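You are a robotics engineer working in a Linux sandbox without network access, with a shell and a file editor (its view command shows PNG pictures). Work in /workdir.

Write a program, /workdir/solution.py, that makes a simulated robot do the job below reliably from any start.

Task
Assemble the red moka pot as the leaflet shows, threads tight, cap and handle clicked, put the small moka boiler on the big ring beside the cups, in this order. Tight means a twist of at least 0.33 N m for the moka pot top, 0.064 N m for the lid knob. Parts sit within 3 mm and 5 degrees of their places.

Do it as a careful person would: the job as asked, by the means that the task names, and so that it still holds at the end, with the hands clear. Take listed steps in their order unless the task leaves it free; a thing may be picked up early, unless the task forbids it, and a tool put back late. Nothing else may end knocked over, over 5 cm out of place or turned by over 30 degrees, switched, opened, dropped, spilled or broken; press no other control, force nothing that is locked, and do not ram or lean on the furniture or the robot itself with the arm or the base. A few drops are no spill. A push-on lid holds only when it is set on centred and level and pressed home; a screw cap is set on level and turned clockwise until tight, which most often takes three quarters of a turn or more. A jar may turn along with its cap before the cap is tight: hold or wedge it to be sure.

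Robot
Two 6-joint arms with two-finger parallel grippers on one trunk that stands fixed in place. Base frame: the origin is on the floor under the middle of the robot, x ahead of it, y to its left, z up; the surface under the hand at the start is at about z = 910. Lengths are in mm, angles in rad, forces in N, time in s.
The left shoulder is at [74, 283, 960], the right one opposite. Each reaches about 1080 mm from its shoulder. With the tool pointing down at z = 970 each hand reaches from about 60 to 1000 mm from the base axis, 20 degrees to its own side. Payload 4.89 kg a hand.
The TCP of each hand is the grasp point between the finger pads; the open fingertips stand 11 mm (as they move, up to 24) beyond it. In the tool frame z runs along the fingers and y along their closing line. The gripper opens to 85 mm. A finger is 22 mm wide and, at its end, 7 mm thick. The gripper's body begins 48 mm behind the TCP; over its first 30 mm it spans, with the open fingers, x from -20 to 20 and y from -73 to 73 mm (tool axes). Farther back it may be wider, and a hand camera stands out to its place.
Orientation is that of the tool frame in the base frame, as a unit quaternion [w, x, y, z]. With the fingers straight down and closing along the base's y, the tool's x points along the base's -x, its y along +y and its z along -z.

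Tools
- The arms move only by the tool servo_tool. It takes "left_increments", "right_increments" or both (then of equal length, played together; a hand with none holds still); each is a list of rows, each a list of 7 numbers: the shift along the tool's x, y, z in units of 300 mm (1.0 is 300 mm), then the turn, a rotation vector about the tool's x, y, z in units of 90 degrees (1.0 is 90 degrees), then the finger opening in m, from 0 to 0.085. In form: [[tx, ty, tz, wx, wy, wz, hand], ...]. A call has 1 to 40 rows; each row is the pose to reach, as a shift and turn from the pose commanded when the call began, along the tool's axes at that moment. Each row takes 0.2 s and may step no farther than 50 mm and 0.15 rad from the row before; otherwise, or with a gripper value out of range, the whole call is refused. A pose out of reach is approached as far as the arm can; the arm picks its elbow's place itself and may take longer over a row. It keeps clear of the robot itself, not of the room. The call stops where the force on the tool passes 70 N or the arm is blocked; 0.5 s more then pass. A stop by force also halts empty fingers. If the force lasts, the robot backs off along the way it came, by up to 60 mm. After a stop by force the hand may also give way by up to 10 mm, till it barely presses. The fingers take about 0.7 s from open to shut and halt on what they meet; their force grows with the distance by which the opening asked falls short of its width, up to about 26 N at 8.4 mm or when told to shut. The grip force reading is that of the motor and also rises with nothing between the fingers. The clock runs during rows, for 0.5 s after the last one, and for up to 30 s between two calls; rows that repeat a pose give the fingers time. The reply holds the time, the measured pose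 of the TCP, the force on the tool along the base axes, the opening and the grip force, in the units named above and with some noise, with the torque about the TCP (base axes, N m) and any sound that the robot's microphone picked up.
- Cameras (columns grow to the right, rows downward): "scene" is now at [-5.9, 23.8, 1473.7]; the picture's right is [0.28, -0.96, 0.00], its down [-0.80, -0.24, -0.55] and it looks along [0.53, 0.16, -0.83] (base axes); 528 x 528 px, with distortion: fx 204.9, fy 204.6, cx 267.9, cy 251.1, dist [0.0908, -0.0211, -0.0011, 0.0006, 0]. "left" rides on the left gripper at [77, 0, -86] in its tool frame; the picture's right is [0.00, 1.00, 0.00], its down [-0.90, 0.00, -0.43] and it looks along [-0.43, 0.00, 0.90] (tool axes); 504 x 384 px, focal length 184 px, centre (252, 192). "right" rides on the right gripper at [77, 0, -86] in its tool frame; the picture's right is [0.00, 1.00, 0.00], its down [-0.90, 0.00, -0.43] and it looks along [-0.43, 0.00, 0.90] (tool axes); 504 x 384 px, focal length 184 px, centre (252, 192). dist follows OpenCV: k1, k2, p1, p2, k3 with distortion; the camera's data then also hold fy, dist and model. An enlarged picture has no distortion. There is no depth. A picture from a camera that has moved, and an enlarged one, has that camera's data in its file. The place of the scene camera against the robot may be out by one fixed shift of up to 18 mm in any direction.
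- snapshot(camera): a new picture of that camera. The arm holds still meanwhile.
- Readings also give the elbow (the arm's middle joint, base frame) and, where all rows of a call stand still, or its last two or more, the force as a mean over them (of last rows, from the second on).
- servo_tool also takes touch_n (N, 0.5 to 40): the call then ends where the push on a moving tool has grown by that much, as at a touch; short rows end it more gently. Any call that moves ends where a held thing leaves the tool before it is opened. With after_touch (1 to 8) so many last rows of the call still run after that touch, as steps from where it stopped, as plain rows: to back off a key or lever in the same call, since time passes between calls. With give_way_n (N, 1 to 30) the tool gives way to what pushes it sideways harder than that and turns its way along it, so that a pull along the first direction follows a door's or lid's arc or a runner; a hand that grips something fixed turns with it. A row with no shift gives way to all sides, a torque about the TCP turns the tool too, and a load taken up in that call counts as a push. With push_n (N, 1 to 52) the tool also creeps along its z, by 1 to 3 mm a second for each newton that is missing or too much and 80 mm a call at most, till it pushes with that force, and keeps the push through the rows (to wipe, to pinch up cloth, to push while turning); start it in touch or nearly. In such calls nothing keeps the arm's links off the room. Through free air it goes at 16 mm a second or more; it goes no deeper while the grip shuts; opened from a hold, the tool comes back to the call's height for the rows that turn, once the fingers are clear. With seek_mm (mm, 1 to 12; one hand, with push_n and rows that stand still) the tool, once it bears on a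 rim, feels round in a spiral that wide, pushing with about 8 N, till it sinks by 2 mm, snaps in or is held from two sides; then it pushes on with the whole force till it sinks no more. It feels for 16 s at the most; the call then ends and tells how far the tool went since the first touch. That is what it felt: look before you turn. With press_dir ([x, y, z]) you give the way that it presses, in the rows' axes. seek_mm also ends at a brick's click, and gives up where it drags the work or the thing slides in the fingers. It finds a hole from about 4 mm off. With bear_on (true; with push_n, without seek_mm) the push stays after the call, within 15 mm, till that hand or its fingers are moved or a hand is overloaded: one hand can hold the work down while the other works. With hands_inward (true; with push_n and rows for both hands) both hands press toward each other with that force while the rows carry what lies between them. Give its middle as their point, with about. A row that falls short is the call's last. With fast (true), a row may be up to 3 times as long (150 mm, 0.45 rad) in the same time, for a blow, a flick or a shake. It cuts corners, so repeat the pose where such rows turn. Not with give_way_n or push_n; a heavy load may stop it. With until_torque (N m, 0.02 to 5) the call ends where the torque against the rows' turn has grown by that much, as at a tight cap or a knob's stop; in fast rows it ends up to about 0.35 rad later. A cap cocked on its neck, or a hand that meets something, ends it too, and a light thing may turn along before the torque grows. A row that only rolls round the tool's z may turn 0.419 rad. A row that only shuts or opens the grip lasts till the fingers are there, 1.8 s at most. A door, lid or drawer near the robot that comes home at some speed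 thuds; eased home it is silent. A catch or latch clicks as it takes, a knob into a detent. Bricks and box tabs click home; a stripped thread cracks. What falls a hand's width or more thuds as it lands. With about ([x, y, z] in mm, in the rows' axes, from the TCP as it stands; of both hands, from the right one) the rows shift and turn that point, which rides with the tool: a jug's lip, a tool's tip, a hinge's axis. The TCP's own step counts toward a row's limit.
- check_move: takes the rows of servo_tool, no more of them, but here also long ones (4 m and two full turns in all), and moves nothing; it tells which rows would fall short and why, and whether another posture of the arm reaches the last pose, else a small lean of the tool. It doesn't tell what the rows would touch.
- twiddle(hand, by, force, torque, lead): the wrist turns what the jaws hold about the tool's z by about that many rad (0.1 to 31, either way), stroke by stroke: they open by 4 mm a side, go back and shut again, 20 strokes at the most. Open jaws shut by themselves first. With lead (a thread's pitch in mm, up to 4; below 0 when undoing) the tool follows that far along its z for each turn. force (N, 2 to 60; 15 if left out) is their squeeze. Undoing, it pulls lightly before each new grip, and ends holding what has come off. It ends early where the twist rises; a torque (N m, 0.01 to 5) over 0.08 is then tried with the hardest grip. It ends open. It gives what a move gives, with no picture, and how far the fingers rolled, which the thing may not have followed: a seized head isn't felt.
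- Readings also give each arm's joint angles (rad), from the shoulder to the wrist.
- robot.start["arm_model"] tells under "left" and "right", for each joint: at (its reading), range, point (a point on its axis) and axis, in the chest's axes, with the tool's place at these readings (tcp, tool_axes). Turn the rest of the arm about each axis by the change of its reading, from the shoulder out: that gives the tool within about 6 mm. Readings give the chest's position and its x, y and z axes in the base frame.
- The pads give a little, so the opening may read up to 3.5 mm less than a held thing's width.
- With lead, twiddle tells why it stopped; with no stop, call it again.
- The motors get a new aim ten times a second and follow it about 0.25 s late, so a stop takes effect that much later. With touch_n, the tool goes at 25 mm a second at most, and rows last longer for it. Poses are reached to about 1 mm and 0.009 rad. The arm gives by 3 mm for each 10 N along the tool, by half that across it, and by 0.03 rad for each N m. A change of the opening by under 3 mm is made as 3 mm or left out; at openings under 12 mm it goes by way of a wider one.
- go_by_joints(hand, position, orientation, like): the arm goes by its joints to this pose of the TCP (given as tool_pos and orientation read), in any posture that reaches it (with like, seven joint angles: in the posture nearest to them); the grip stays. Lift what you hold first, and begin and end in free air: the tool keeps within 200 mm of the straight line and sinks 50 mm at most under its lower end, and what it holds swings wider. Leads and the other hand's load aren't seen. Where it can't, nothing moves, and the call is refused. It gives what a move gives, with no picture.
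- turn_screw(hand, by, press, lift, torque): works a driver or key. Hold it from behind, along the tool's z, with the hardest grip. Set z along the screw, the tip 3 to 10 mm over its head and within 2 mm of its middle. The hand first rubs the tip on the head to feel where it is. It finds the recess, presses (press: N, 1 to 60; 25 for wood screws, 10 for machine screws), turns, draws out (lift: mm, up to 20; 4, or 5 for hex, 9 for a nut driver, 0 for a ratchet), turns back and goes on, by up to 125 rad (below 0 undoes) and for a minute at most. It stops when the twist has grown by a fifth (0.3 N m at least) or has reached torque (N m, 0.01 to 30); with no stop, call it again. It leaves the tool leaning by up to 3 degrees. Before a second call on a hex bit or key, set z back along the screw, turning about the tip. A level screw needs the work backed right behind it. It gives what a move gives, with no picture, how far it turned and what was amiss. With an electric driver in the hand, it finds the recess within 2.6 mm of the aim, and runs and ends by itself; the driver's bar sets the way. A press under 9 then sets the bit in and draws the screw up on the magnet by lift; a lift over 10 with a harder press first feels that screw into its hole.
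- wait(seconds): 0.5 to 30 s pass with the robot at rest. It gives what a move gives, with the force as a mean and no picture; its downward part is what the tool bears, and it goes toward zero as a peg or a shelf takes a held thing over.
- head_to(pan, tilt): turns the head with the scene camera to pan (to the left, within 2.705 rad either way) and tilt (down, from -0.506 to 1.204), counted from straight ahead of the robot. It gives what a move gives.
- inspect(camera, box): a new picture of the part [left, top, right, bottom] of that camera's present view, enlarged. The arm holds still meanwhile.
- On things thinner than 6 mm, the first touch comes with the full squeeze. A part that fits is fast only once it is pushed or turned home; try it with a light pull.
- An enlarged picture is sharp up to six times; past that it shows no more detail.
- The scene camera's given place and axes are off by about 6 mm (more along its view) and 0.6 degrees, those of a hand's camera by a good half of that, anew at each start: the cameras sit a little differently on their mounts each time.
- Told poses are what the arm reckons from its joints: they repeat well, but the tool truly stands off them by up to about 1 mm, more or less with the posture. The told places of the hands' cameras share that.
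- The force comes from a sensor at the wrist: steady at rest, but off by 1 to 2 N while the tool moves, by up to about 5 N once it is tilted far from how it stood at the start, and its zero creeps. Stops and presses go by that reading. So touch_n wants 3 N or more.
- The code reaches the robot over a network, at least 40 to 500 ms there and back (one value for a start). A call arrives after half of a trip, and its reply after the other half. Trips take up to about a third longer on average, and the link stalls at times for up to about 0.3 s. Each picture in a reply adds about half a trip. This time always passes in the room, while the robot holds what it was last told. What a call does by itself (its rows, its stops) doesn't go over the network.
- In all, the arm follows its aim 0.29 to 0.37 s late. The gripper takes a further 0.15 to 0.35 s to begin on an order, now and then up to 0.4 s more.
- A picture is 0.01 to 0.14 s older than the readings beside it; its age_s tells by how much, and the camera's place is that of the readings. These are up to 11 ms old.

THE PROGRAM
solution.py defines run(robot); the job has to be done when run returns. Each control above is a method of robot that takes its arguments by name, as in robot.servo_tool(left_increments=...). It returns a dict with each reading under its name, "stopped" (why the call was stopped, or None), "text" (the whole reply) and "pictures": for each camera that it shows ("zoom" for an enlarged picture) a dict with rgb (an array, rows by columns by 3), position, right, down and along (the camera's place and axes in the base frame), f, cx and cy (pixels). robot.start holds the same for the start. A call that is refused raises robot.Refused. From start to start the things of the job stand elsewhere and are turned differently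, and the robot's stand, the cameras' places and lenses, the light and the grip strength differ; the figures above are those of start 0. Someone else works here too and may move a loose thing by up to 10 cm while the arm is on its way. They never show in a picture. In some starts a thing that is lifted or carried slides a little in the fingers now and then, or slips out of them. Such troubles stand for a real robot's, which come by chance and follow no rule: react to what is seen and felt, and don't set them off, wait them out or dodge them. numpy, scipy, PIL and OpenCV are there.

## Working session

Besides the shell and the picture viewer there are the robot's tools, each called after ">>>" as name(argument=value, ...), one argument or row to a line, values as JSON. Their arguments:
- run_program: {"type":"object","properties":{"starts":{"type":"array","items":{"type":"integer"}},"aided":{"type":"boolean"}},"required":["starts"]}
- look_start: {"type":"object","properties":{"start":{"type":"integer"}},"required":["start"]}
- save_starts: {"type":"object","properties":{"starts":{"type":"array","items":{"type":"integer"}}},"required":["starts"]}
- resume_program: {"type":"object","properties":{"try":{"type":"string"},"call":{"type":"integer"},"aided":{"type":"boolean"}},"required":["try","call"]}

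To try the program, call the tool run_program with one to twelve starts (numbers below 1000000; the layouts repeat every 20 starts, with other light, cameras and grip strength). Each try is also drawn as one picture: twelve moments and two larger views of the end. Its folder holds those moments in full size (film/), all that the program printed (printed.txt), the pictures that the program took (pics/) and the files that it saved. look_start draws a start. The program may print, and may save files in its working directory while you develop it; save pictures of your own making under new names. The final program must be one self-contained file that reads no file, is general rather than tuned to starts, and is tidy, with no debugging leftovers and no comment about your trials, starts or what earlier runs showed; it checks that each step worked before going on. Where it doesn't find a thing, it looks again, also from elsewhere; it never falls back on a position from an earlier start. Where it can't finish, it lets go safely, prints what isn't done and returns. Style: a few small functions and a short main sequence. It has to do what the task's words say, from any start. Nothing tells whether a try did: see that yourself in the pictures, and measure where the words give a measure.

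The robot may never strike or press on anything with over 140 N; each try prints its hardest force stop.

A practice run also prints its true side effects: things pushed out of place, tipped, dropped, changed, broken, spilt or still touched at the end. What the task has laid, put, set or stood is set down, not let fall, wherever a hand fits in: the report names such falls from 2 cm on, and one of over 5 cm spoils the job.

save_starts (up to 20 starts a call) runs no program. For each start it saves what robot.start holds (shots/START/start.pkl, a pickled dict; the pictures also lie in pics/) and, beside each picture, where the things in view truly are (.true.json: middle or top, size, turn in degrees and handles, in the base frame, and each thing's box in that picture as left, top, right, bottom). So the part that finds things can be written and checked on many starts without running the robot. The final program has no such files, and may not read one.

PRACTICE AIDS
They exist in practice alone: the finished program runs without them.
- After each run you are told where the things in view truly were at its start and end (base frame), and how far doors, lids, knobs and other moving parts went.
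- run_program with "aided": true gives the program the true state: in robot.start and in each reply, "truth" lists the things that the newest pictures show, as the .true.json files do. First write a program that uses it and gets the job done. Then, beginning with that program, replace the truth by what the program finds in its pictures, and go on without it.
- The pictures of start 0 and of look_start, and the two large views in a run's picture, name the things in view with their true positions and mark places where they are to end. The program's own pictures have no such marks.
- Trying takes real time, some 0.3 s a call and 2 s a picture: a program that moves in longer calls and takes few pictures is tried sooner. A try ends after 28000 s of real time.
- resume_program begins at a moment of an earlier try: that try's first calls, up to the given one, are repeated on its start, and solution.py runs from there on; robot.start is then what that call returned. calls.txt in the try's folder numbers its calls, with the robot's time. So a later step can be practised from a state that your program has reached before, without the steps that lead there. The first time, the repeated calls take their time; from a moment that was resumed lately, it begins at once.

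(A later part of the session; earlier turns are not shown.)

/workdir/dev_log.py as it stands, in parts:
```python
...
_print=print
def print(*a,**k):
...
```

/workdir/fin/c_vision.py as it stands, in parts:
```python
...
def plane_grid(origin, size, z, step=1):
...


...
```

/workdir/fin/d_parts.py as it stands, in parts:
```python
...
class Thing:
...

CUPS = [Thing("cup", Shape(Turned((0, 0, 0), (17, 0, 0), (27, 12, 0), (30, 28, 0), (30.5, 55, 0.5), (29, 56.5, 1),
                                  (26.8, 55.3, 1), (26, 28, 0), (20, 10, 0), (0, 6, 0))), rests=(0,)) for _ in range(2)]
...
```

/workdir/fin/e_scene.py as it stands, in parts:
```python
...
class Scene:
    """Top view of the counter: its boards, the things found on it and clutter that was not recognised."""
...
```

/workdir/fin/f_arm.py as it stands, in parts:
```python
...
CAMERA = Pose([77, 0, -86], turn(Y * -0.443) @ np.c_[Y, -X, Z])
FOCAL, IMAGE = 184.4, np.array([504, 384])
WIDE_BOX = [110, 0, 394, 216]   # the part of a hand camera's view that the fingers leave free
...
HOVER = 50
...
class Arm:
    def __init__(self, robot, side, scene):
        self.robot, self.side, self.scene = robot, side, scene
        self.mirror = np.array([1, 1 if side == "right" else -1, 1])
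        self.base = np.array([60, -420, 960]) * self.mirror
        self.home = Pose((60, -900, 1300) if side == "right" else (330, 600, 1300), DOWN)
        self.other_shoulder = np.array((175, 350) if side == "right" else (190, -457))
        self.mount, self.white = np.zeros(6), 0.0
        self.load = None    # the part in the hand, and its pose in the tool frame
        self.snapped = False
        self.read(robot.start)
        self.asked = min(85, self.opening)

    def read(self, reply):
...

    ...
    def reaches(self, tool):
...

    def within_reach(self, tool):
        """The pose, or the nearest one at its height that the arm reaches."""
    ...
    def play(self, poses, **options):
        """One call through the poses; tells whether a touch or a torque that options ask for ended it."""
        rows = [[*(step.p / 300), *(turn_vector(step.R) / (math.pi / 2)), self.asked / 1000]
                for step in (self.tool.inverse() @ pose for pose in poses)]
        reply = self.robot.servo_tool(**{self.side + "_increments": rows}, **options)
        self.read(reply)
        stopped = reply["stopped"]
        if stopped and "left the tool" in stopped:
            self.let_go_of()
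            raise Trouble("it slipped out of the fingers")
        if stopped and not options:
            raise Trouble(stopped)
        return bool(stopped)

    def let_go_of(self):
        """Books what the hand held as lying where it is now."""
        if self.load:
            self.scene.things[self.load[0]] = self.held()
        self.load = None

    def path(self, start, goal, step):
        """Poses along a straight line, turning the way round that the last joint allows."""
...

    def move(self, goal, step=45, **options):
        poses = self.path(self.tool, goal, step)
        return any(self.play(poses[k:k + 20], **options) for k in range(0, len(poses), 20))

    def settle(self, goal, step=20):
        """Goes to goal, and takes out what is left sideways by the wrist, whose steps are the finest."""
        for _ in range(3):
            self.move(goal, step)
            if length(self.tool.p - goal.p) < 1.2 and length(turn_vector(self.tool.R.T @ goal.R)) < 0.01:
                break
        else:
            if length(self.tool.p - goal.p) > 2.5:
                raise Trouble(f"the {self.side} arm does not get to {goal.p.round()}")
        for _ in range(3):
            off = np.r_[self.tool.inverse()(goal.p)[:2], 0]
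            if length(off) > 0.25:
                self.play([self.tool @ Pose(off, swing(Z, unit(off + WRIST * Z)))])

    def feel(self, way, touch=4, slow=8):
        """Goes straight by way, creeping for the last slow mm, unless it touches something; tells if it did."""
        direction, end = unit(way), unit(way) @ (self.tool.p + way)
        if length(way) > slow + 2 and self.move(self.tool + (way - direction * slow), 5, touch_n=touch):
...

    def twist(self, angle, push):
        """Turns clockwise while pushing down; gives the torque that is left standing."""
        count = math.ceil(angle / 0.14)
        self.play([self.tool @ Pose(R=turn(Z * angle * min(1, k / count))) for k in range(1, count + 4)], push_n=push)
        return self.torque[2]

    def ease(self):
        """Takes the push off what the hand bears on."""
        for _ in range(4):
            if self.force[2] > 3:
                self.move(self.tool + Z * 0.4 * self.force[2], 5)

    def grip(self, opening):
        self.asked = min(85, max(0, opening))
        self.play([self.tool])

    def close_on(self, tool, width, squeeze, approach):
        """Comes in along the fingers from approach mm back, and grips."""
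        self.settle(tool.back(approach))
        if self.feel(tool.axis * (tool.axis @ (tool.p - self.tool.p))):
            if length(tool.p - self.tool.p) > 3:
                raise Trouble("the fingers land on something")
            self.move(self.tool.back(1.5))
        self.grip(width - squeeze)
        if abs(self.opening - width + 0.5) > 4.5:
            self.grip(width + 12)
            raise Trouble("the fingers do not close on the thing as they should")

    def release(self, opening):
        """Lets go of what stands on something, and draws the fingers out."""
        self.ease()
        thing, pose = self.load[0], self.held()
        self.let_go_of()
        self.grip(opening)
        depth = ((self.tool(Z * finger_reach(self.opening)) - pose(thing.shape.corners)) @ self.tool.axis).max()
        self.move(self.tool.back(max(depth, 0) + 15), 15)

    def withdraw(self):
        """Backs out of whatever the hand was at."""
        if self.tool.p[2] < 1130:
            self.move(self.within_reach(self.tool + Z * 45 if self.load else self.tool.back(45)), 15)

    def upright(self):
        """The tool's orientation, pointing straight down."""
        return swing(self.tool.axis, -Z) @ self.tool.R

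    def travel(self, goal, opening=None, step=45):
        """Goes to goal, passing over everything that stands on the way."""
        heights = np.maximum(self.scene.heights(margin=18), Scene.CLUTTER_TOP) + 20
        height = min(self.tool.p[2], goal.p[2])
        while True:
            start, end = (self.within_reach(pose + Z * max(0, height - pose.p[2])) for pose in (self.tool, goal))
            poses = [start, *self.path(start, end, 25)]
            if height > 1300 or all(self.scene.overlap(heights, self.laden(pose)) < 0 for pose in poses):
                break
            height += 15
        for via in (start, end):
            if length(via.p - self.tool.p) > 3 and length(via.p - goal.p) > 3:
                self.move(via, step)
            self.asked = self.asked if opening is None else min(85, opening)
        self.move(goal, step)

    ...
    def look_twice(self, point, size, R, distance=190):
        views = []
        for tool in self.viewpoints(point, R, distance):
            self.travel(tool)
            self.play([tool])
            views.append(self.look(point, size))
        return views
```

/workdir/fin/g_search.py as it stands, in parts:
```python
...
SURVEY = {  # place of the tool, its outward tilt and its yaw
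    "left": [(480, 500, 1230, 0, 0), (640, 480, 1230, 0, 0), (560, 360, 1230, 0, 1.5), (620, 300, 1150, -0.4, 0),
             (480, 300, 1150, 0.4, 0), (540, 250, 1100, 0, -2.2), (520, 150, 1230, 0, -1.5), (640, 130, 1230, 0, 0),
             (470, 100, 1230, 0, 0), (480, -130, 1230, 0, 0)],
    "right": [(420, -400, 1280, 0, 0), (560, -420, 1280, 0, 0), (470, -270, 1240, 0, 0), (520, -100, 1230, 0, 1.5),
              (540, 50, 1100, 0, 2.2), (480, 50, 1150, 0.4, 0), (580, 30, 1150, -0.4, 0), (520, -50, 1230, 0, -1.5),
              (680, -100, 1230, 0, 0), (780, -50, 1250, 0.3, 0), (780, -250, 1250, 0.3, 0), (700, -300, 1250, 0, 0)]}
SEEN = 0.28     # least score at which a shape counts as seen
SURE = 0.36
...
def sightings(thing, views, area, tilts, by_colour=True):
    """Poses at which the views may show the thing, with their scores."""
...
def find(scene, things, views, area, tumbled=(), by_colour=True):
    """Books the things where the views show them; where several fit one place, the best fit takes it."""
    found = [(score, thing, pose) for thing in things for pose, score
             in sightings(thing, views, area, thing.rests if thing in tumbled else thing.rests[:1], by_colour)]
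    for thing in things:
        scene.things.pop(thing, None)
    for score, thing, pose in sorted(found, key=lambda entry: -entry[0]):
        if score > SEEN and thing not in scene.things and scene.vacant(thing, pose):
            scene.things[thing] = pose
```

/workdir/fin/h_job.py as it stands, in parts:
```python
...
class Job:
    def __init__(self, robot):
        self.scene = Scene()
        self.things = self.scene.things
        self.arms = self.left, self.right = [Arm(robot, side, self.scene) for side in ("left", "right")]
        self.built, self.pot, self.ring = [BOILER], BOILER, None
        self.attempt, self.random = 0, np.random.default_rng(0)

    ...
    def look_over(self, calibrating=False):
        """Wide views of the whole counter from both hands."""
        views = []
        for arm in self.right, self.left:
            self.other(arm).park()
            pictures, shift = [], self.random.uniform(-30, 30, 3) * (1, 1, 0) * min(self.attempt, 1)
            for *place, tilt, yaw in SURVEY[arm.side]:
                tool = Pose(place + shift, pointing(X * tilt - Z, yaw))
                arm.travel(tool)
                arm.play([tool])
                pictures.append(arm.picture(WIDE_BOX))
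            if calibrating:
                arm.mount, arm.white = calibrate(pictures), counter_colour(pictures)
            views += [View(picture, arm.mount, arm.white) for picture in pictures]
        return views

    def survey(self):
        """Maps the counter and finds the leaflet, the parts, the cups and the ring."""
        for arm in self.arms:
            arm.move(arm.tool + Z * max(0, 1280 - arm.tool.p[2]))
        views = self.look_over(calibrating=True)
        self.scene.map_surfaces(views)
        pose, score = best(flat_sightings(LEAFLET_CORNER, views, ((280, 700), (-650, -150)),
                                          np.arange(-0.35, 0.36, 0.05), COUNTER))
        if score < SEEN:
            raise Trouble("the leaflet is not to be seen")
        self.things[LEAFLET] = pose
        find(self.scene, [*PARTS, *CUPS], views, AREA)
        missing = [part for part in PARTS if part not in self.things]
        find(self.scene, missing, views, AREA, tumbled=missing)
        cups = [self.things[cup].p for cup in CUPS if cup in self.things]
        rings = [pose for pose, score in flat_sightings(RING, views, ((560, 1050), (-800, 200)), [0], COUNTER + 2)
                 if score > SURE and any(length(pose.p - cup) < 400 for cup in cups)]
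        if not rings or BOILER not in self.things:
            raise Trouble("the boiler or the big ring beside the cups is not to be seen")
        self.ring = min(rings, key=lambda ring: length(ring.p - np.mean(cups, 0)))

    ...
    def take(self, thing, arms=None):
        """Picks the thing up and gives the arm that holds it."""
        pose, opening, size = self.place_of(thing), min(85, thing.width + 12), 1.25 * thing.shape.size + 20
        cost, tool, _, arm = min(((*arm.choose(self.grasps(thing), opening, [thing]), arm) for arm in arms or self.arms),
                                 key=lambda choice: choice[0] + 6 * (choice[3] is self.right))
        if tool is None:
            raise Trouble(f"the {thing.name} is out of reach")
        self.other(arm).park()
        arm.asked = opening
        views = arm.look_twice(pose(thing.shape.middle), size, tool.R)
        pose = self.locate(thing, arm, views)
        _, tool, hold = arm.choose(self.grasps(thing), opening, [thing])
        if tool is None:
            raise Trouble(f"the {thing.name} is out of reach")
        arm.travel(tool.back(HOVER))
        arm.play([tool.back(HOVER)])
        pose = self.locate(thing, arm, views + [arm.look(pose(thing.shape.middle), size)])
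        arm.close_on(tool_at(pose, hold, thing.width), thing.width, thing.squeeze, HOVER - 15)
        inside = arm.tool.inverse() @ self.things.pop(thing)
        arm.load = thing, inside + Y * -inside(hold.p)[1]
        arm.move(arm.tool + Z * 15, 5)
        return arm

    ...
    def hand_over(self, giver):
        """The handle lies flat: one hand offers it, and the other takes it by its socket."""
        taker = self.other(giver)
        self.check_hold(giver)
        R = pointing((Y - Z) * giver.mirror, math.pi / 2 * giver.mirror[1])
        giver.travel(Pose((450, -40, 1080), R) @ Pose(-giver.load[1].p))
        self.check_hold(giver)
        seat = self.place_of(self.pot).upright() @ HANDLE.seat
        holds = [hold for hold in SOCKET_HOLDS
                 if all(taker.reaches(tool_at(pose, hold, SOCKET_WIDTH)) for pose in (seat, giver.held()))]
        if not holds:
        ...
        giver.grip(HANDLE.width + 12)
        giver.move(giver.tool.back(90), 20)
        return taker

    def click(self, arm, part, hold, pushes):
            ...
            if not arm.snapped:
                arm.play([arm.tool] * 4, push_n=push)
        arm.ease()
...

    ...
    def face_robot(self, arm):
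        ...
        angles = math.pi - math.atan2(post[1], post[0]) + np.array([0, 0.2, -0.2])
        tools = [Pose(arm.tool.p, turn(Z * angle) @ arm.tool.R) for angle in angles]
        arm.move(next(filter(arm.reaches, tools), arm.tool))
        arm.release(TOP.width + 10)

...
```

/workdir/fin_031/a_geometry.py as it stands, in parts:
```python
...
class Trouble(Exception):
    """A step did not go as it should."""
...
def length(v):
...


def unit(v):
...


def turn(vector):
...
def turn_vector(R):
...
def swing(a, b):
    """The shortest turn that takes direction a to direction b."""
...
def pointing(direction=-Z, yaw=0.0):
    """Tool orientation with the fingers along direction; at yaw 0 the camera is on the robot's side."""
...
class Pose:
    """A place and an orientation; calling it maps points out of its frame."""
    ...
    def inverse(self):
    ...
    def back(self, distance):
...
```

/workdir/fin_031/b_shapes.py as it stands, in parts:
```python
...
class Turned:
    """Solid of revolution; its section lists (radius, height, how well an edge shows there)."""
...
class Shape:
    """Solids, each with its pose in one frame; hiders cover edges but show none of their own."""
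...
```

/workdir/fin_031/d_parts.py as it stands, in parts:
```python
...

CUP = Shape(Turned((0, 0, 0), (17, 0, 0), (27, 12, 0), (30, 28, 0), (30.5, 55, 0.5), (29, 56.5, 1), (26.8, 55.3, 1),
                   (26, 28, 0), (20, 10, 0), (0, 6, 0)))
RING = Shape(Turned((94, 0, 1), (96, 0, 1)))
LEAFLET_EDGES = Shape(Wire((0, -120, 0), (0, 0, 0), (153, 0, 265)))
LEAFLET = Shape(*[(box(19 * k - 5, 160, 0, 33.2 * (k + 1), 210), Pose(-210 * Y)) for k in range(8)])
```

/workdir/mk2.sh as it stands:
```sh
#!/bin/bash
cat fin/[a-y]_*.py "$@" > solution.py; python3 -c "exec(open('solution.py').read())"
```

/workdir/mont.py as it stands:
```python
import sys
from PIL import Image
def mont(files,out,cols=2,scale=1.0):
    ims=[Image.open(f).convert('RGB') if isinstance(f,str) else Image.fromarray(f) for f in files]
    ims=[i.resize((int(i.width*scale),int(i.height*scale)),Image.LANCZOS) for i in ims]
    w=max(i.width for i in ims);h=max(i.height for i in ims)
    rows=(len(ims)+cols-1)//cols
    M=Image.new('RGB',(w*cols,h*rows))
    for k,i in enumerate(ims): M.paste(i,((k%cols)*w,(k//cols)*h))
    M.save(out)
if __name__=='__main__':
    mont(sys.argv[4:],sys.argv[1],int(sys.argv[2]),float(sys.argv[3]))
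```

```bash
cd /workdir && python3 - <<'E'
import re
p='fin/f_arm.py'; s=open(p).read()
s=s.replace('''        self.read(robot.start)
        self.asked = min(85, self.opening)
''','''        self.read(robot.start)
        self.aim, self.asked = self.tool, min(85, self.opening)     # what the arm was last told
''')
s=s.replace('''                for step in (self.tool.inverse() @ pose for pose in poses)]
        reply = self.robot.servo_tool(**{self.side + "_increments": rows}, **options)
        self.read(reply)
''','''                for step in (self.aim.inverse() @ pose for pose in poses)]
        reply = self.robot.servo_tool(**{self.side + "_increments": rows}, **options)
        self.read(reply)
        self.reckon(poses[-1])
''')
s=s.replace('''    def let_go_of(self):''','''    def reckon(self, goal):
        """Rows count from the commanded pose; the tool stands within about 1 mm of it unless it was held up."""
        off = goal.inverse() @ self.tool
        shift, twist = (np.where(abs(error) > limit, error, error * gain)
                        for error, limit, gain in ((off.p, 1.6, 0.3), (turn_vector(off.R), 0.02, 0.1)))
        self.aim = goal @ Pose(shift, turn(twist))

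    def let_go_of(self):''')
a=s.index('    def move(self, goal'); b=s.index('    def twist(self')
s=s[:a]+'''    def move(self, goal, step=45, **options):
        poses = self.path(self.aim, goal, step) + ([] if options else [goal])
        return any(self.play(poses[k:k + 30], **options) for k in range(0, len(poses), 30))

    def settle(self, goal, step=20):
        """Goes to goal as closely as the joints allow."""
        for _ in range(4):
            self.move(goal, step)
            if length(self.tool.p - goal.p) < 1 and length(turn_vector(self.tool.R.T @ goal.R)) < 0.012:
                return
        if length(self.tool.p - goal.p) > 2.5:
            raise Trouble(f"the {self.side} arm does not get to {goal.p.round()}")

    def feel(self, way, touch=4, slow=8):
        """Goes straight by way, creeping for the last slow mm, unless it touches something; tells if it did."""
        end = self.aim + way
        if length(way) > slow + 2 and self.move(end + unit(way) * -slow, 5, touch_n=touch):
            return True
        return self.move(end, 2, touch_n=touch)

'''+s[b:]
s=s.replace("self.play([self.tool @ Pose(R=turn(Z * angle * min(1, k / count)))","self.play([self.aim @ Pose(R=turn(Z * angle * min(1, k / count)))")
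s=s.replace("self.move(self.tool + Z * 0.4 * self.force[2], 5)","self.move(self.aim + Z * 0.4 * self.force[2], 5)")
s=s.replace('''        self.play([self.tool])

    def close_on''','''        self.play([self.aim])

    def close_on''')
s=s.replace("if self.feel(tool.axis * (tool.axis @ (tool.p - self.tool.p))):","if self.feel(tool.p - self.aim.p):")
s=s.replace("self.move(self.tool.back(1.5))","self.move(self.aim.back(1.5))")
s=s.replace("self.move(self.tool.back(max(depth, 0) + 15), 15)","self.move(self.aim.back(max(depth, 0) + 15), 15)")
s=s.replace("self.within_reach(self.tool + Z * 45 if self.load else self.tool.back(45))","self.within_reach(self.aim + Z * 45 if self.load else self.aim.back(45))")
s=s.replace("return swing(self.tool.axis, -Z) @ self.tool.R","return swing(self.aim.axis, -Z) @ self.aim.R")
s=s.replace("height = min(self.tool.p[2], goal.p[2])","height = min(self.aim.p[2], goal.p[2])")
s=s.replace("for pose in (self.tool, goal))","for pose in (self.aim, goal))")
s=s.replace('''            self.travel(tool)
            self.play([tool])
''','''            self.travel(tool)
''')
open(p,'w').write(s)
p='fin/h_job.py'; s=open(p).read()
s=s.replace("                arm.play([tool])\n","").replace("        arm.play([tool.back(HOVER)])\n","")
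s=s.replace("arm.move(arm.tool + ","arm.move(arm.aim + ").replace("arm.play([arm.tool] * 4","arm.play([arm.aim] * 4").replace("giver.move(giver.tool.back","giver.move(giver.aim.back")
s=s.replace("tools = [Pose(arm.tool.p, turn(Z * angle) @ arm.tool.R) for angle in angles]\n        arm.move(next(filter(arm.reaches, tools), arm.tool))","tools = [Pose(arm.aim.p, turn(Z * angle) @ arm.aim.R) for angle in angles]\n        arm.move(next(filter(arm.reaches, tools), arm.aim))")
s=s.replace("self.attempt, self.random = 0, np.random.default_rng(0)","self.attempt, self.random, self.zero = 0, np.random.default_rng(0), 0.0")
open(p,'w').write(s)
p='dev_log.py'; s=open(p).read()
s+='''
_reckon=Arm.reckon
def _rk(self,goal):
    off=goal.inverse()@self.tool; _reckon(self,goal); _print('      err',off.p.round(1),(turn_vector(off.R)*1000).round(0),file=TRACE)
Arm.reckon=_rk
'''
open(p,'w').write(s)
E
grep -n "self.tool\b" fin/f_arm.py | wc -l
cat > t_cov.py <<'E'
from off import *
S=Scene()
class R: start={s+k:v for s in('left','right') for k,v in (('_orientation',[0,0,1,0]),('_tool_pos',[500,0,1200]),('_ft_force',[0,0,0]),('_ft_torque',[0,0,0]),('_opening',85))}|{'text':''}
g=plane_grid((260,-450),(30,56),930,20); n=0
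for side in SURVEY:
    arm=Arm(R,side,S)
    for *place,tilt,yaw in SURVEY[side]:
        tool=Pose(place,pointing(X*tilt-Z,yaw)); c=tool@CAMERA
        if not arm.reaches(tool): print('no reach',side,place)
        d=c.inverse()(g); uv=d[...,:2]/d[...,2:]*FOCAL+IMAGE/2
        n=n+((uv>np.array(WIDE_BOX[:2])+10)&(uv<np.array(WIDE_BOX[2:])-10)).all(-1)
for x,row in zip(g[::-1,0,0],n[::-1,::-1]): print(int(x),''.join('0123456789*'[min(k,10)] for k in row))
E
python3 t_cov.py
```

```text
15
no reach right [780, -50, 1250]
840 00000000011111100000001111111112433333333433333332222222
820 00000000011111111100002222223333555444555544444443333322
800 00000000011111111111001223333333455666555544444433333322
780 11111111122333333333333554444444577777777644444433333222
760 11111111122333333333444564444455567777777754444333333222
740 11111111222333333454444555445555677777777755554333333222
720 11111111222233344555554456555666677788888766666544443333
700 11122222333344567777777788888889878889999877775554443333
680 1112222233334456777777779*998889878989999877765554443333
660 11112222333334567777778789888778667767776655544443322222
640 11112222333334666777777789887778666777776655444443322222
620 2222234455555778889999899***9988777888887765555554433332
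600 222222445555788999****99******8*999*****9987666665444443
580 2222224455556789999****9******9***********97777776555554
560 2222223455566789999****99*****9************7777776555544
540 22222234556667899999***99*****9************7777776555544
520 22222233556666799999**99899***9***********97777775555544
500 22222233555666799999**98889***9***********97777775555444
480 222222334556667999999*988899**9*********9986666654444333
460 22222224455566789999988888988889999999978875555544444333
440 22222224445556689999978888888789999999877775555544444333
420 11111113334444577777766777677678888887777775555544443333
400 11111113333444577777666776677678878887777775555544443333
380 11111113333333356665555555566566767766776775555544443333
360 11111113333333346655555555556566667666676675555544433333
340 11111113333333335555555554556566655666676675555544433333
320 11111113333333334554544444556566655666666664444433322222
300 11111113333333334443444444555566655666656664444433222222
280 11111112222211111222333333333566665666656665333333222222
260 00000001000000000011222233333344444455444443222222222222
```

```bash
cd /workdir && python3 - <<'E'
p='fin/g_search.py'; s=open(p).read()
s=s.replace('''[(480, 500, 1230, 0, 0), (640, 480, 1230, 0, 0), (560, 360, 1230, 0, 1.5), (620, 300, 1150, -0.4, 0),
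             (480, 300, 1150, 0.4, 0), (540, 250, 1100, 0, -2.2), (520, 150, 1230, 0, -1.5), (640, 130, 1230, 0, 0),
             (470, 100, 1230, 0, 0), (480, -130, 1230, 0, 0)]''','''[(400, 540, 1260, 0, 0), (500, 480, 1230, 0, 0), (650, 490, 1260, 0, 0), (580, 420, 1240, 0, 1.5),
             (420, 460, 1260, 0, 1.5), (620, 300, 1150, -0.4, 0), (480, 300, 1150, 0.4, 0), (540, 250, 1100, 0, -2.2),
             (520, 150, 1230, 0, -1.5), (640, 130, 1230, 0, 0), (450, 130, 1230, 0, 0), (480, -130, 1230, 0, 0)]''')
s=s.replace("(780, -50, 1250, 0.3, 0)","(765, -60, 1250, 0.3, 0)")
s=s.replace('''    found = [(score, thing, pose) for thing in things for pose, score
             in sightings(thing, views, area, thing.rests if thing in tumbled else thing.rests[:1], by_colour)]
''','''    seen = {}
    for thing in things:
        if thing.shape not in seen:
            seen[thing.shape] = [*sightings(thing, views, area, thing.rests if thing in tumbled else thing.rests[:1],
                                            by_colour)]
    found = [(score, thing, pose) for thing in things for pose, score in seen[thing.shape]]
''')
s=s.replace("if score > SEEN and thing not in scene.things","if score > (SURE if thing in tumbled else SEEN) and thing not in scene.things")
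open(p,'w').write(s)
p='fin/d_parts.py'; s=open(p).read()
a=s.index('CUPS = ['); b=s.index('RING = ')
s=s[:a]+'''CUP = Shape(Turned((0, 0, 0), (17, 0, 0), (27, 12, 0), (30, 28, 0), (30.5, 55, 0.5), (29, 56.5, 1), (26.8, 55.3, 1),
                   (26, 28, 0), (20, 10, 0), (0, 6, 0)))
CUPS = [Thing("cup", CUP, rests=(0,)) for _ in range(2)]
'''+s[b:]
open(p,'w').write(s)
E
python3 t_cov.py; ./mk2.sh dev_log.py
```

```text
840 00000111111111100000001111111112433333333433333333222222
820 00000111111111111100002222223333555444555544444444333322
800 11111222222222222222212333333333455666555544444443333322
780 11111222222333333333333554444444577777777644444443333222
760 11122222222333333333444454444455567777777754444433333222
740 11122332222333333454444454445555677777777755554433333222
720 11122333332233344555554335555666677788888766666544443333
700 11133444444454567777777677888889878889999877776554443333
680 11133444444455667777777788998889878989999877765554443333
660 11123444444445678877778678999889778878887766654443322222
640 22234555555556888999888788887778666777776655444443322222
620 222335666666688999****989***9988777888887765555554433332
600 222334666666788999****8789*99979888999*98876666665444443
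580 222334666667889********99*****9***********87777776555554
560 33445567777999*********98*****9***********97777776555544
540 33445567778999*********889****9***********97777776555544
520 334455667788999********8799***9**********997777775555544
500 334455667778999********7789***9**********997777775555444
480 334455666778999*******877899**9*********9886666654444333
460 334455566777899*******7778988889999999977775555544444333
440 334455566677799******87778888789999999876775555544444333
420 22334445556667899999965667677678888887776775555544443333
400 22334445555666899999965666677678878887766775555544443333
380 22334445555555688887754445566566767766766775555544443333
360 22334445555555678877754445556566667666666675555544433333
340 22334445555555567776544444556566655666566675555544433333
320 22334445555555556665544444556566655666566664444433322222
300 22334445555444456665544444555566655666556664444433222222
280 12233322222222233333433333333566665666556665333333222222
260 12222222222222223322322233333344444454444443222222222222
```

>>> run_program(
  starts=[0,1,2,3],
  aided=true,
)

```text
start 0: the program ran to its end; ended at 1538 s after 825 calls; force stops 0; side effects: pot top is still touched; picture: runs/035_start0/film.png
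truly, at the start (base frame, mm): small moka boiler middle [510.0, 81.0, 939.0], turned -110.0 degrees; moka pot funnel middle [510.0, 247.0, 944.0], turned -165.0 degrees; sieve insert middle [381.0, 521.0, 918.0], turned 60.0 degrees; coffee pad middle [558.0, 404.0, 921.0], turned -91.0 degrees; rubber gasket middle [406.0, 381.0, 929.0], turned -90.0 degrees; filter disc middle [406.0, 281.0, 928.0], turned -90.0 degrees; moka pot lid middle [520.0, -54.0, 930.0], turned -67.0 degrees; moka pot top middle [371.0, 111.0, 950.0], turned -161.0 degrees; splash cap middle [378.0, -41.0, 926.0], turned 20.0 degrees; moka pot handle middle [406.0, -89.0, 926.0], turned -86.0 degrees; lid knob middle [458.0, -157.0, 928.0], turned -13.0 degrees; big ring beside the cups top [745.0, -195.0, 912.0], turned -90.0 degrees; long beech board middle [451.0, 331.0, 924.0], turned -90.0 degrees; saucer middle [680.0, 260.0, 918.0], turned -90.0 degrees; short beech board middle [459.0, -99.0, 914.0], turned -86.0 degrees; saucer middle [700.0, 400.0, 918.0], turned -90.0 degrees
truly, at the end (base frame, mm): small moka boiler middle [506.0, -144.0, 1161.0], turned 74.0 degrees; moka pot funnel middle [504.0, -144.0, 1166.0], turned 7.0 degrees; sieve insert middle [504.0, -144.0, 1181.0], turned -122.0 degrees; coffee pad middle [503.0, -145.0, 1182.0], turned 89.0 degrees; rubber gasket middle [505.0, -143.0, 1193.0], turned 90.0 degrees; filter disc middle [504.0, -143.0, 1195.0], turned 89.0 degrees; moka pot lid middle [520.0, -54.0, 930.0], turned -67.0 degrees; moka pot top middle [501.0, -144.0, 1219.0], turned -177.0 degrees; splash cap middle [378.0, -41.0, 926.0], turned 20.0 degrees; moka pot handle middle [406.0, -89.0, 926.0], turned -86.0 degrees; lid knob middle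 [458.0, -157.0, 928.0], turned -13.0 degrees; big ring beside the cups top [745.0, -195.0, 912.0], turned -90.0 degrees; short beech board middle [459.0, -99.0, 914.0], turned -86.0 degrees; espresso cup middle [645.0, 80.0, 938.0], turned 150.0 degrees; espresso cup middle [750.0, 70.0, 938.0], turned 110.0 degrees; moka pot leaflet middle [441.0, -502.0, 1043.0], turned -98.0 degrees
truly, parts that move: espresso maker lid turns from 0 (shut) to 108 (open) degrees: -0 at the start, -0 to -0 on the way, -0 at the end; swing-top jar lid turns from 0 (shut) to 192 (open) degrees: 192 at the start, 192 to 192 on the way, 192 at the end; rear left ring knob turns from 0 (shut) to 285 (open) degrees: 0 at the start, 0 to 0 on the way, 0 at the end; kitchen scale tare button slides from 0 (shut) to 2 (open) mm: -0 at the start, -0 to -0 on the way, -0 at the end; top cutlery unit drawer slides from 0 (shut) to 475 (open) mm: 0 at the start, 0 to 0 on the way, 0 at the end; front left ring knob turns from 0 (shut) to 285 (open) degrees: 0 at the start, 0 to 0 on the way, 0 at the end; swing-top jar clasp turns from 0 (shut) to 75 (open) degrees: 33 at the start, 33 to 33 on the way, 33 at the end; pantry cupboard drawer slides from 0 (shut) to 475 (open) mm: 0 at the start, 0 to 0 on the way, 0 at the end
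it slipped out of the fingers; trying again
the funnel was not where it had been seen; trying again
the top does not get tight; trying again
the pot was not where it had been seen; trying again
the pot is not to be seen; trying again
the pot is not to be seen; trying again
the pot is not to be seen; trying again
the pot is not to be seen; trying again
the pot is not to be seen; trying again
the pot is not to be seen; trying again
Traceback (most recent call last):
  File "solution.py", line 1413, in run
    try: _run(Spy(robot))
         ~~~~^^^^^^^^^^^^
  File "solution.py", line 1341, in run
    job.persist(job.install, part)
    ~~~~~~~~~~~^^^^^^^^^^^^^^^^^^^
  File "solution.py", line 1019, in persist
    raise Trouble(problem)
<run_path>.Trouble: the pot is not to be seen

real 3584 cpu 971

start 1: the program ran to its end; ended at 1303 s after 743 calls; force stops 0; side effects: pot top is still touched; picture: runs/035_start1/film.png
truly, at the start (base frame, mm): small moka boiler middle [525.0, -33.0, 939.0], turned -124.0 degrees; moka pot funnel middle [578.0, 275.0, 936.0], turned -32.0 degrees; sieve insert middle [532.0, 366.0, 918.0], turned 29.0 degrees; coffee pad middle [335.0, 5.0, 916.0], turned -176.0 degrees; rubber gasket middle [395.0, 225.0, 929.0], turned -90.0 degrees; filter disc middle [395.0, 125.0, 928.0], turned -90.0 degrees; moka pot lid middle [585.0, -303.0, 924.0], turned -58.0 degrees; moka pot top middle [521.0, -150.0, 956.0], turned -136.0 degrees; splash cap middle [439.0, -17.0, 918.0], turned 95.0 degrees; moka pot handle middle [390.0, -257.0, 926.0], turned -88.0 degrees; lid knob middle [388.0, -36.0, 920.0], turned -80.0 degrees; big ring beside the cups top [745.0, -345.0, 912.0], turned -90.0 degrees; short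 beech board middle [443.0, -270.0, 914.0], turned -88.0 degrees; espresso cup middle [645.0, -70.0, 938.0], turned 150.0 degrees; long beech board middle [440.0, 175.0, 924.0], turned -90.0 degrees; espresso cup middle [750.0, -80.0, 938.0], turned 110.0 degrees
truly, at the end (base frame, mm): small moka boiler middle [458.0, -143.0, 1160.0], turned 26.0 degrees; moka pot funnel middle [457.0, -141.0, 1165.0], turned 115.0 degrees; sieve insert middle [457.0, -141.0, 1180.0], turned 173.0 degrees; coffee pad middle [456.0, -142.0, 1181.0], turned -29.0 degrees; rubber gasket middle [458.0, -141.0, 1192.0], turned 57.0 degrees; filter disc middle [458.0, -141.0, 1194.0], turned 53.0 degrees; moka pot lid middle [585.0, -303.0, 924.0], turned -58.0 degrees; moka pot top middle [455.0, -141.0, 1219.0], turned -178.0 degrees; splash cap middle [439.0, -17.0, 918.0], turned 95.0 degrees; moka pot handle middle [390.0, -257.0, 926.0], turned -88.0 degrees; lid knob middle [388.0, -36.0, 920.0], turned -80.0 degrees; big ring beside the cups top [745.0, -345.0, 912.0], turned -90.0 degrees; short beech board middle [443.0, -270.0, 914.0], turned -88.0 degrees; espresso cup middle [657.0, -83.0, 938.0], turned 161.0 degrees; espresso cup middle [750.0, -80.0, 938.0], turned 110.0 degrees; long beech board middle [440.0, 175.0, 924.0], turned -90.0 degrees
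truly, parts that move: swing-top jar lid turns from 0 (shut) to 192 (open) degrees: 192 at the start, 192 to 192 on the way, 192 at the end; front left ring knob turns from 0 (shut) to 285 (open) degrees: 0 at the start, 0 to 0 on the way, 0 at the end; rear left ring knob turns from 0 (shut) to 285 (open) degrees: 0 at the start, 0 to 0 on the way, 0 at the end; kitchen scale tare button slides from 0 (shut) to 2 (open) mm: -0 at the start, -0 to -0 on the way, -0 at the end; top cutlery unit drawer slides from 0 (shut) to 475 (open) mm: 0 at the start, 0 to 0 on the way, 0 at the end; pantry cupboard drawer slides from 0 (shut) to 475 (open) mm: 0 at the start, 0 to 0 on the way, 0 at the end; oven mode dial turns from 0 (shut) to 270 (open) degrees: 0 at the start, 0 to 0 on the way, 0 at the end; espresso maker lid turns from 0 (shut) to 108 (open) degrees: -0 at the start, -0 to -0 on the way, -0 at the end
the top does not get tight; trying again
the pot was not where it had been seen; trying again
the pot is not to be seen; trying again
the pot is not to be seen; trying again
the pot is not to be seen; trying again
the pot is not to be seen; trying again
the pot is not to be seen; trying again
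the pot is not to be seen; trying again
Traceback (most recent call last):
  File "solution.py", line 1413, in run
    try: _run(Spy(robot))
         ~~~~^^^^^^^^^^^^
  File "solution.py", line 1341, in run
    job.persist(job.install, part)
    ~~~~~~~~~~~^^^^^^^^^^^^^^^^^^^
  File "solution.py", line 1019, in persist
    raise Trouble(problem)
<run_path>.Trouble: the pot is not to be seen

real 3118 cpu 750

start 2: the program ran to its end; ended at 1376 s after 741 calls; force stops 0; side effects: pot top is still touched; picture: runs/035_start2/film.png
truly, at the start (base frame, mm): small moka boiler middle [513.0, 126.0, 939.0], turned -82.0 degrees; moka pot funnel middle [435.0, 513.0, 936.0], turned -70.0 degrees; sieve insert middle [575.0, 263.0, 918.0], turned -94.0 degrees; coffee pad middle [388.0, 40.0, 916.0], turned 127.0 degrees; rubber gasket middle [390.0, 406.0, 929.0], turned -94.0 degrees; filter disc middle [383.0, 306.0, 928.0], turned -94.0 degrees; moka pot lid middle [333.0, -205.0, 928.0], turned 177.0 degrees; moka pot top middle [547.0, -39.0, 955.0], turned -3.0 degrees; splash cap middle [351.0, -36.0, 926.0], turned 104.0 degrees; moka pot handle middle [387.0, -111.0, 926.0], turned -90.0 degrees; lid knob middle [569.0, -133.0, 920.0], turned -120.0 degrees; big ring beside the cups top [745.0, -195.0, 912.0], turned -90.0 degrees; short beech board middle [440.0, -125.0, 914.0], turned -90.0 degrees; long beech board middle [431.0, 353.0, 924.0], turned -94.0 degrees; moka pot leaflet middle [447.0, -516.0, 1043.0], turned -100.0 degrees; espresso cup middle [645.0, 80.0, 938.0], turned 150.0 degrees
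truly, at the end (base frame, mm): small moka boiler middle [459.0, -140.0, 1160.0], turned 112.0 degrees; moka pot funnel middle [457.0, -140.0, 1164.0], turned 123.0 degrees; sieve insert middle [456.0, -140.0, 1179.0], turned 100.0 degrees; coffee pad middle [456.0, -141.0, 1180.0], turned -40.0 degrees; rubber gasket middle [458.0, -140.0, 1191.0], turned 98.0 degrees; filter disc middle [457.0, -141.0, 1193.0], turned 95.0 degrees; moka pot lid middle [333.0, -205.0, 928.0], turned 177.0 degrees; moka pot top middle [462.0, -140.0, 1218.0], turned 1.0 degrees; splash cap middle [351.0, -36.0, 926.0], turned 104.0 degrees; moka pot handle middle [387.0, -111.0, 926.0], turned -90.0 degrees; lid knob middle [569.0, -133.0, 920.0], turned -120.0 degrees; big ring beside the cups top [745.0, -195.0, 912.0], turned -90.0 degrees; short beech board middle [440.0, -125.0, 914.0], turned -90.0 degrees; espresso cup middle [648.0, 81.0, 938.0], turned 146.0 degrees; moka pot leaflet middle [447.0, -516.0, 1043.0], turned -100.0 degrees
truly, parts that move: espresso maker lid turns from 0 (shut) to 108 (open) degrees: -0 at the start, -0 to -0 on the way, -0 at the end; swing-top jar lid turns from 0 (shut) to 192 (open) degrees: 192 at the start, 192 to 192 on the way, 192 at the end; timer dial turns from 0 (shut) to 300 (open) degrees: 0 at the start, 0 to 0 on the way, 0 at the end; kitchen scale tare button slides from 0 (shut) to 2 (open) mm: -0 at the start, -0 to -0 on the way, -0 at the end; pantry cupboard drawer slides from 0 (shut) to 475 (open) mm: 0 at the start, 0 to 0 on the way, 0 at the end; top cutlery unit drawer slides from 0 (shut) to 475 (open) mm: 0 at the start, 0 to 0 on the way, 0 at the end; oven mode dial turns from 0 (shut) to 270 (open) degrees: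 0 at the start, 0 to 0 on the way, 0 at the end; front left ring knob turns from 0 (shut) to 285 (open) degrees: 0 at the start, 0 to 0 on the way, 0 at the end
the top does not get tight; trying again
the pot was not where it had been seen; trying again
the pot is not to be seen; trying again
the pot is not to be seen; trying again
the pot is not to be seen; trying again
the pot is not to be seen; trying again
the pot is not to be seen; trying again
the pot is not to be seen; trying again
Traceback (most recent call last):
  File "solution.py", line 1413, in run
    try: _run(Spy(robot))
         ~~~~^^^^^^^^^^^^
  File "solution.py", line 1341, in run
    job.persist(job.install, part)
    ~~~~~~~~~~~^^^^^^^^^^^^^^^^^^^
  File "solution.py", line 1019, in persist
    raise Trouble(problem)
<run_path>.Trouble: the pot is not to be seen

real 3302 cpu 779

start 3: the program ran to its end; ended at 1308 s after 728 calls; force stops 0; side effects: pot top is still touched; picture: runs/035_start3/film.png
truly, at the start (base frame, mm): small moka boiler middle [486.0, 10.0, 939.0], turned 173.0 degrees; moka pot funnel middle [425.0, 434.0, 944.0], turned 101.0 degrees; sieve insert middle [375.0, 166.0, 923.0], turned 140.0 degrees; coffee pad middle [567.0, 326.0, 916.0], turned 0.0 degrees; rubber gasket middle [380.0, 361.0, 929.0], turned -89.0 degrees; filter disc middle [382.0, 261.0, 928.0], turned -89.0 degrees; moka pot lid middle [579.0, -249.0, 924.0], turned -90.0 degrees; moka pot top middle [392.0, -249.0, 958.0], turned -101.0 degrees; splash cap middle [345.0, -20.0, 918.0], turned -31.0 degrees; moka pot handle middle [387.0, -161.0, 926.0], turned -90.0 degrees; lid knob middle [417.0, -109.0, 928.0], turned -163.0 degrees; big ring beside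 the cups top [745.0, -245.0, 912.0], turned -90.0 degrees; short beech board middle [440.0, -175.0, 914.0], turned -90.0 degrees; moka pot leaflet middle [455.0, -537.0, 1043.0], turned -99.0 degrees; long beech board middle [426.0, 313.0, 924.0], turned -89.0 degrees; espresso cup middle [645.0, 30.0, 938.0], turned 150.0 degrees
truly, at the end (base frame, mm): small moka boiler middle [460.0, -140.0, 1161.0], turned 113.0 degrees; moka pot funnel middle [458.0, -141.0, 1166.0], turned 40.0 degrees; sieve insert middle [457.0, -141.0, 1181.0], turned 75.0 degrees; coffee pad middle [457.0, -142.0, 1182.0], turned -64.0 degrees; rubber gasket middle [459.0, -141.0, 1192.0], turned -152.0 degrees; filter disc middle [458.0, -141.0, 1195.0], turned -144.0 degrees; moka pot lid middle [579.0, -249.0, 924.0], turned -90.0 degrees; moka pot top middle [463.0, -141.0, 1219.0], turned 1.0 degrees; splash cap middle [345.0, -20.0, 918.0], turned -31.0 degrees; moka pot handle middle [387.0, -161.0, 926.0], turned -90.0 degrees; lid knob middle [417.0, -109.0, 928.0], turned -163.0 degrees; big ring beside the cups top [745.0, -245.0, 912.0], turned -90.0 degrees; short beech board middle [440.0, -175.0, 914.0], turned -90.0 degrees; espresso cup middle [645.0, 30.0, 938.0], turned 150.0 degrees; espresso cup middle [750.0, 20.0, 938.0], turned 110.0 degrees
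truly, parts that move: espresso maker lid turns from 0 (shut) to 108 (open) degrees: -0 at the start, -0 to -0 on the way, -0 at the end; swing-top jar lid turns from 0 (shut) to 192 (open) degrees: 192 at the start, 192 to 192 on the way, 192 at the end; rear left ring knob turns from 0 (shut) to 285 (open) degrees: 0 at the start, 0 to 0 on the way, 0 at the end; front left ring knob turns from 0 (shut) to 285 (open) degrees: 0 at the start, 0 to 0 on the way, 0 at the end; kitchen scale tare button slides from 0 (shut) to 2 (open) mm: -0 at the start, -0 to -0 on the way, -0 at the end; pantry cupboard drawer slides from 0 (shut) to 475 (open) mm: 0 at the start, 0 to 0 on the way, 0 at the end; top cutlery unit drawer slides from 0 (shut) to 475 (open) mm: 0 at the start, 0 to 0 on the way, 0 at the end; oven mode dial turns from 0 (shut) to 270 (open) degrees: 0 at the start, 0 to 0 on the way, 0 at the end
the top does not get tight; trying again
the pot was not where it had been seen; trying again
the pot is not to be seen; trying again
the pot is not to be seen; trying again
the pot is not to be seen; trying again
the pot is not to be seen; trying again
the pot is not to be seen; trying again
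the pot is not to be seen; trying again
Traceback (most recent call last):
  File "solution.py", line 1413, in run
    try: _run(Spy(robot))
         ~~~~^^^^^^^^^^^^
  File "solution.py", line 1341, in run
    job.persist(job.install, part)
    ~~~~~~~~~~~^^^^^^^^^^^^^^^^^^^
  File "solution.py", line 1019, in persist
    raise Trouble(problem)
<run_path>.Trouble: the pot is not to be seen

real 3312 cpu 771
```

```bash
cd /workdir; grep -n "# >\|##" runs/035_start1/trace.txt | head -70 | cut -c1-150
```

```text
96:  # > install funnel real 283 cpu 101
97:  # > take funnel real 283 cpu 101
119:  # > put_in left funnel real 315 cpu 102
149:  # > sits funnel left  real 342 cpu 103
159:  # > install sieve real 347 cpu 104
160:  # > take sieve real 347 cpu 104
184:  # > put_in left sieve real 363 cpu 105
212:  # > sits sieve left  real 386 cpu 106
222:  # > install coffee pad real 391 cpu 106
223:  # > take coffee pad real 391 cpu 106
249:  # > put_in left coffee pad real 407 cpu 107
277:  # > sits coffee pad left  real 428 cpu 109
287:  # > install gasket real 433 cpu 109
288:  # > take gasket real 433 cpu 109
312:  # > put_in left gasket real 448 cpu 110
340:  # > sits gasket left  real 476 cpu 111
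350:  # > install filter disc real 483 cpu 111
351:  # > take filter disc real 483 cpu 111
375:  # > put_in left filter disc real 499 cpu 112
403:  # > sits filter disc left  real 524 cpu 113
413:  # > install top real 530 cpu 113
414:  # > take top real 530 cpu 113
444:  # > put_in left top real 548 cpu 115
478:  # > sits top left  real 572 cpu 116
489:  # > screw left top     real 578 cpu 117
490:  # > regrip left top real 578 cpu 117
528:  # > regrip left top real 635 cpu 118
562:  # > regrip left top real 671 cpu 118
598:  # > regrip left top real 720 cpu 118
634:  # > regrip left top real 764 cpu 118
655:  # > screw left top     real 787 cpu 118
693:  # > regrip left top real 849 cpu 118
753:  # > regrip left top real 934 cpu 118
780:##  the top does not get tight; trying again
783:  # > install top real 965 cpu 118
784:  # > put_in left top real 965 cpu 118
798:  # > look_for pot left real 980 cpu 120
897:##  the pot was not where it had been seen; trying again
898:  # > install top real 1292 cpu 209
899:  # > put_in left top real 1292 cpu 209
903:  # > look_for pot left real 1350 cpu 209
988:##  the pot is not to be seen; trying again
989:  # > install top real 1635 cpu 290
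990:  # > put_in left top real 1635 cpu 290
994:  # > look_for pot left real 1696 cpu 290
1079:##  the pot is not to be seen; trying again
1080:  # > install top real 1969 cpu 363
1081:  # > put_in left top real 1969 cpu 363
1085:  # > look_for pot left real 2005 cpu 363
1170:##  the pot is not to be seen; trying again
1171:  # > install top real 2311 cpu 478
1172:  # > put_in left top real 2311 cpu 478
1176:  # > look_for pot left real 2348 cpu 478
1261:##  the pot is not to be seen; trying again
1262:  # > install top real 2602 cpu 571
1263:  # > put_in left top real 2602 cpu 571
1267:  # > look_for pot left real 2638 cpu 571
1352:##  the pot is not to be seen; trying again
1353:  # > install top real 2850 cpu 655
1354:  # > put_in left top real 2850 cpu 655
1358:  # > look_for pot left real 2886 cpu 655
1447:##  the pot is not to be seen; trying again
1448:##  Traceback (most recent call last):
1459:##  real 3118 cpu 750
```

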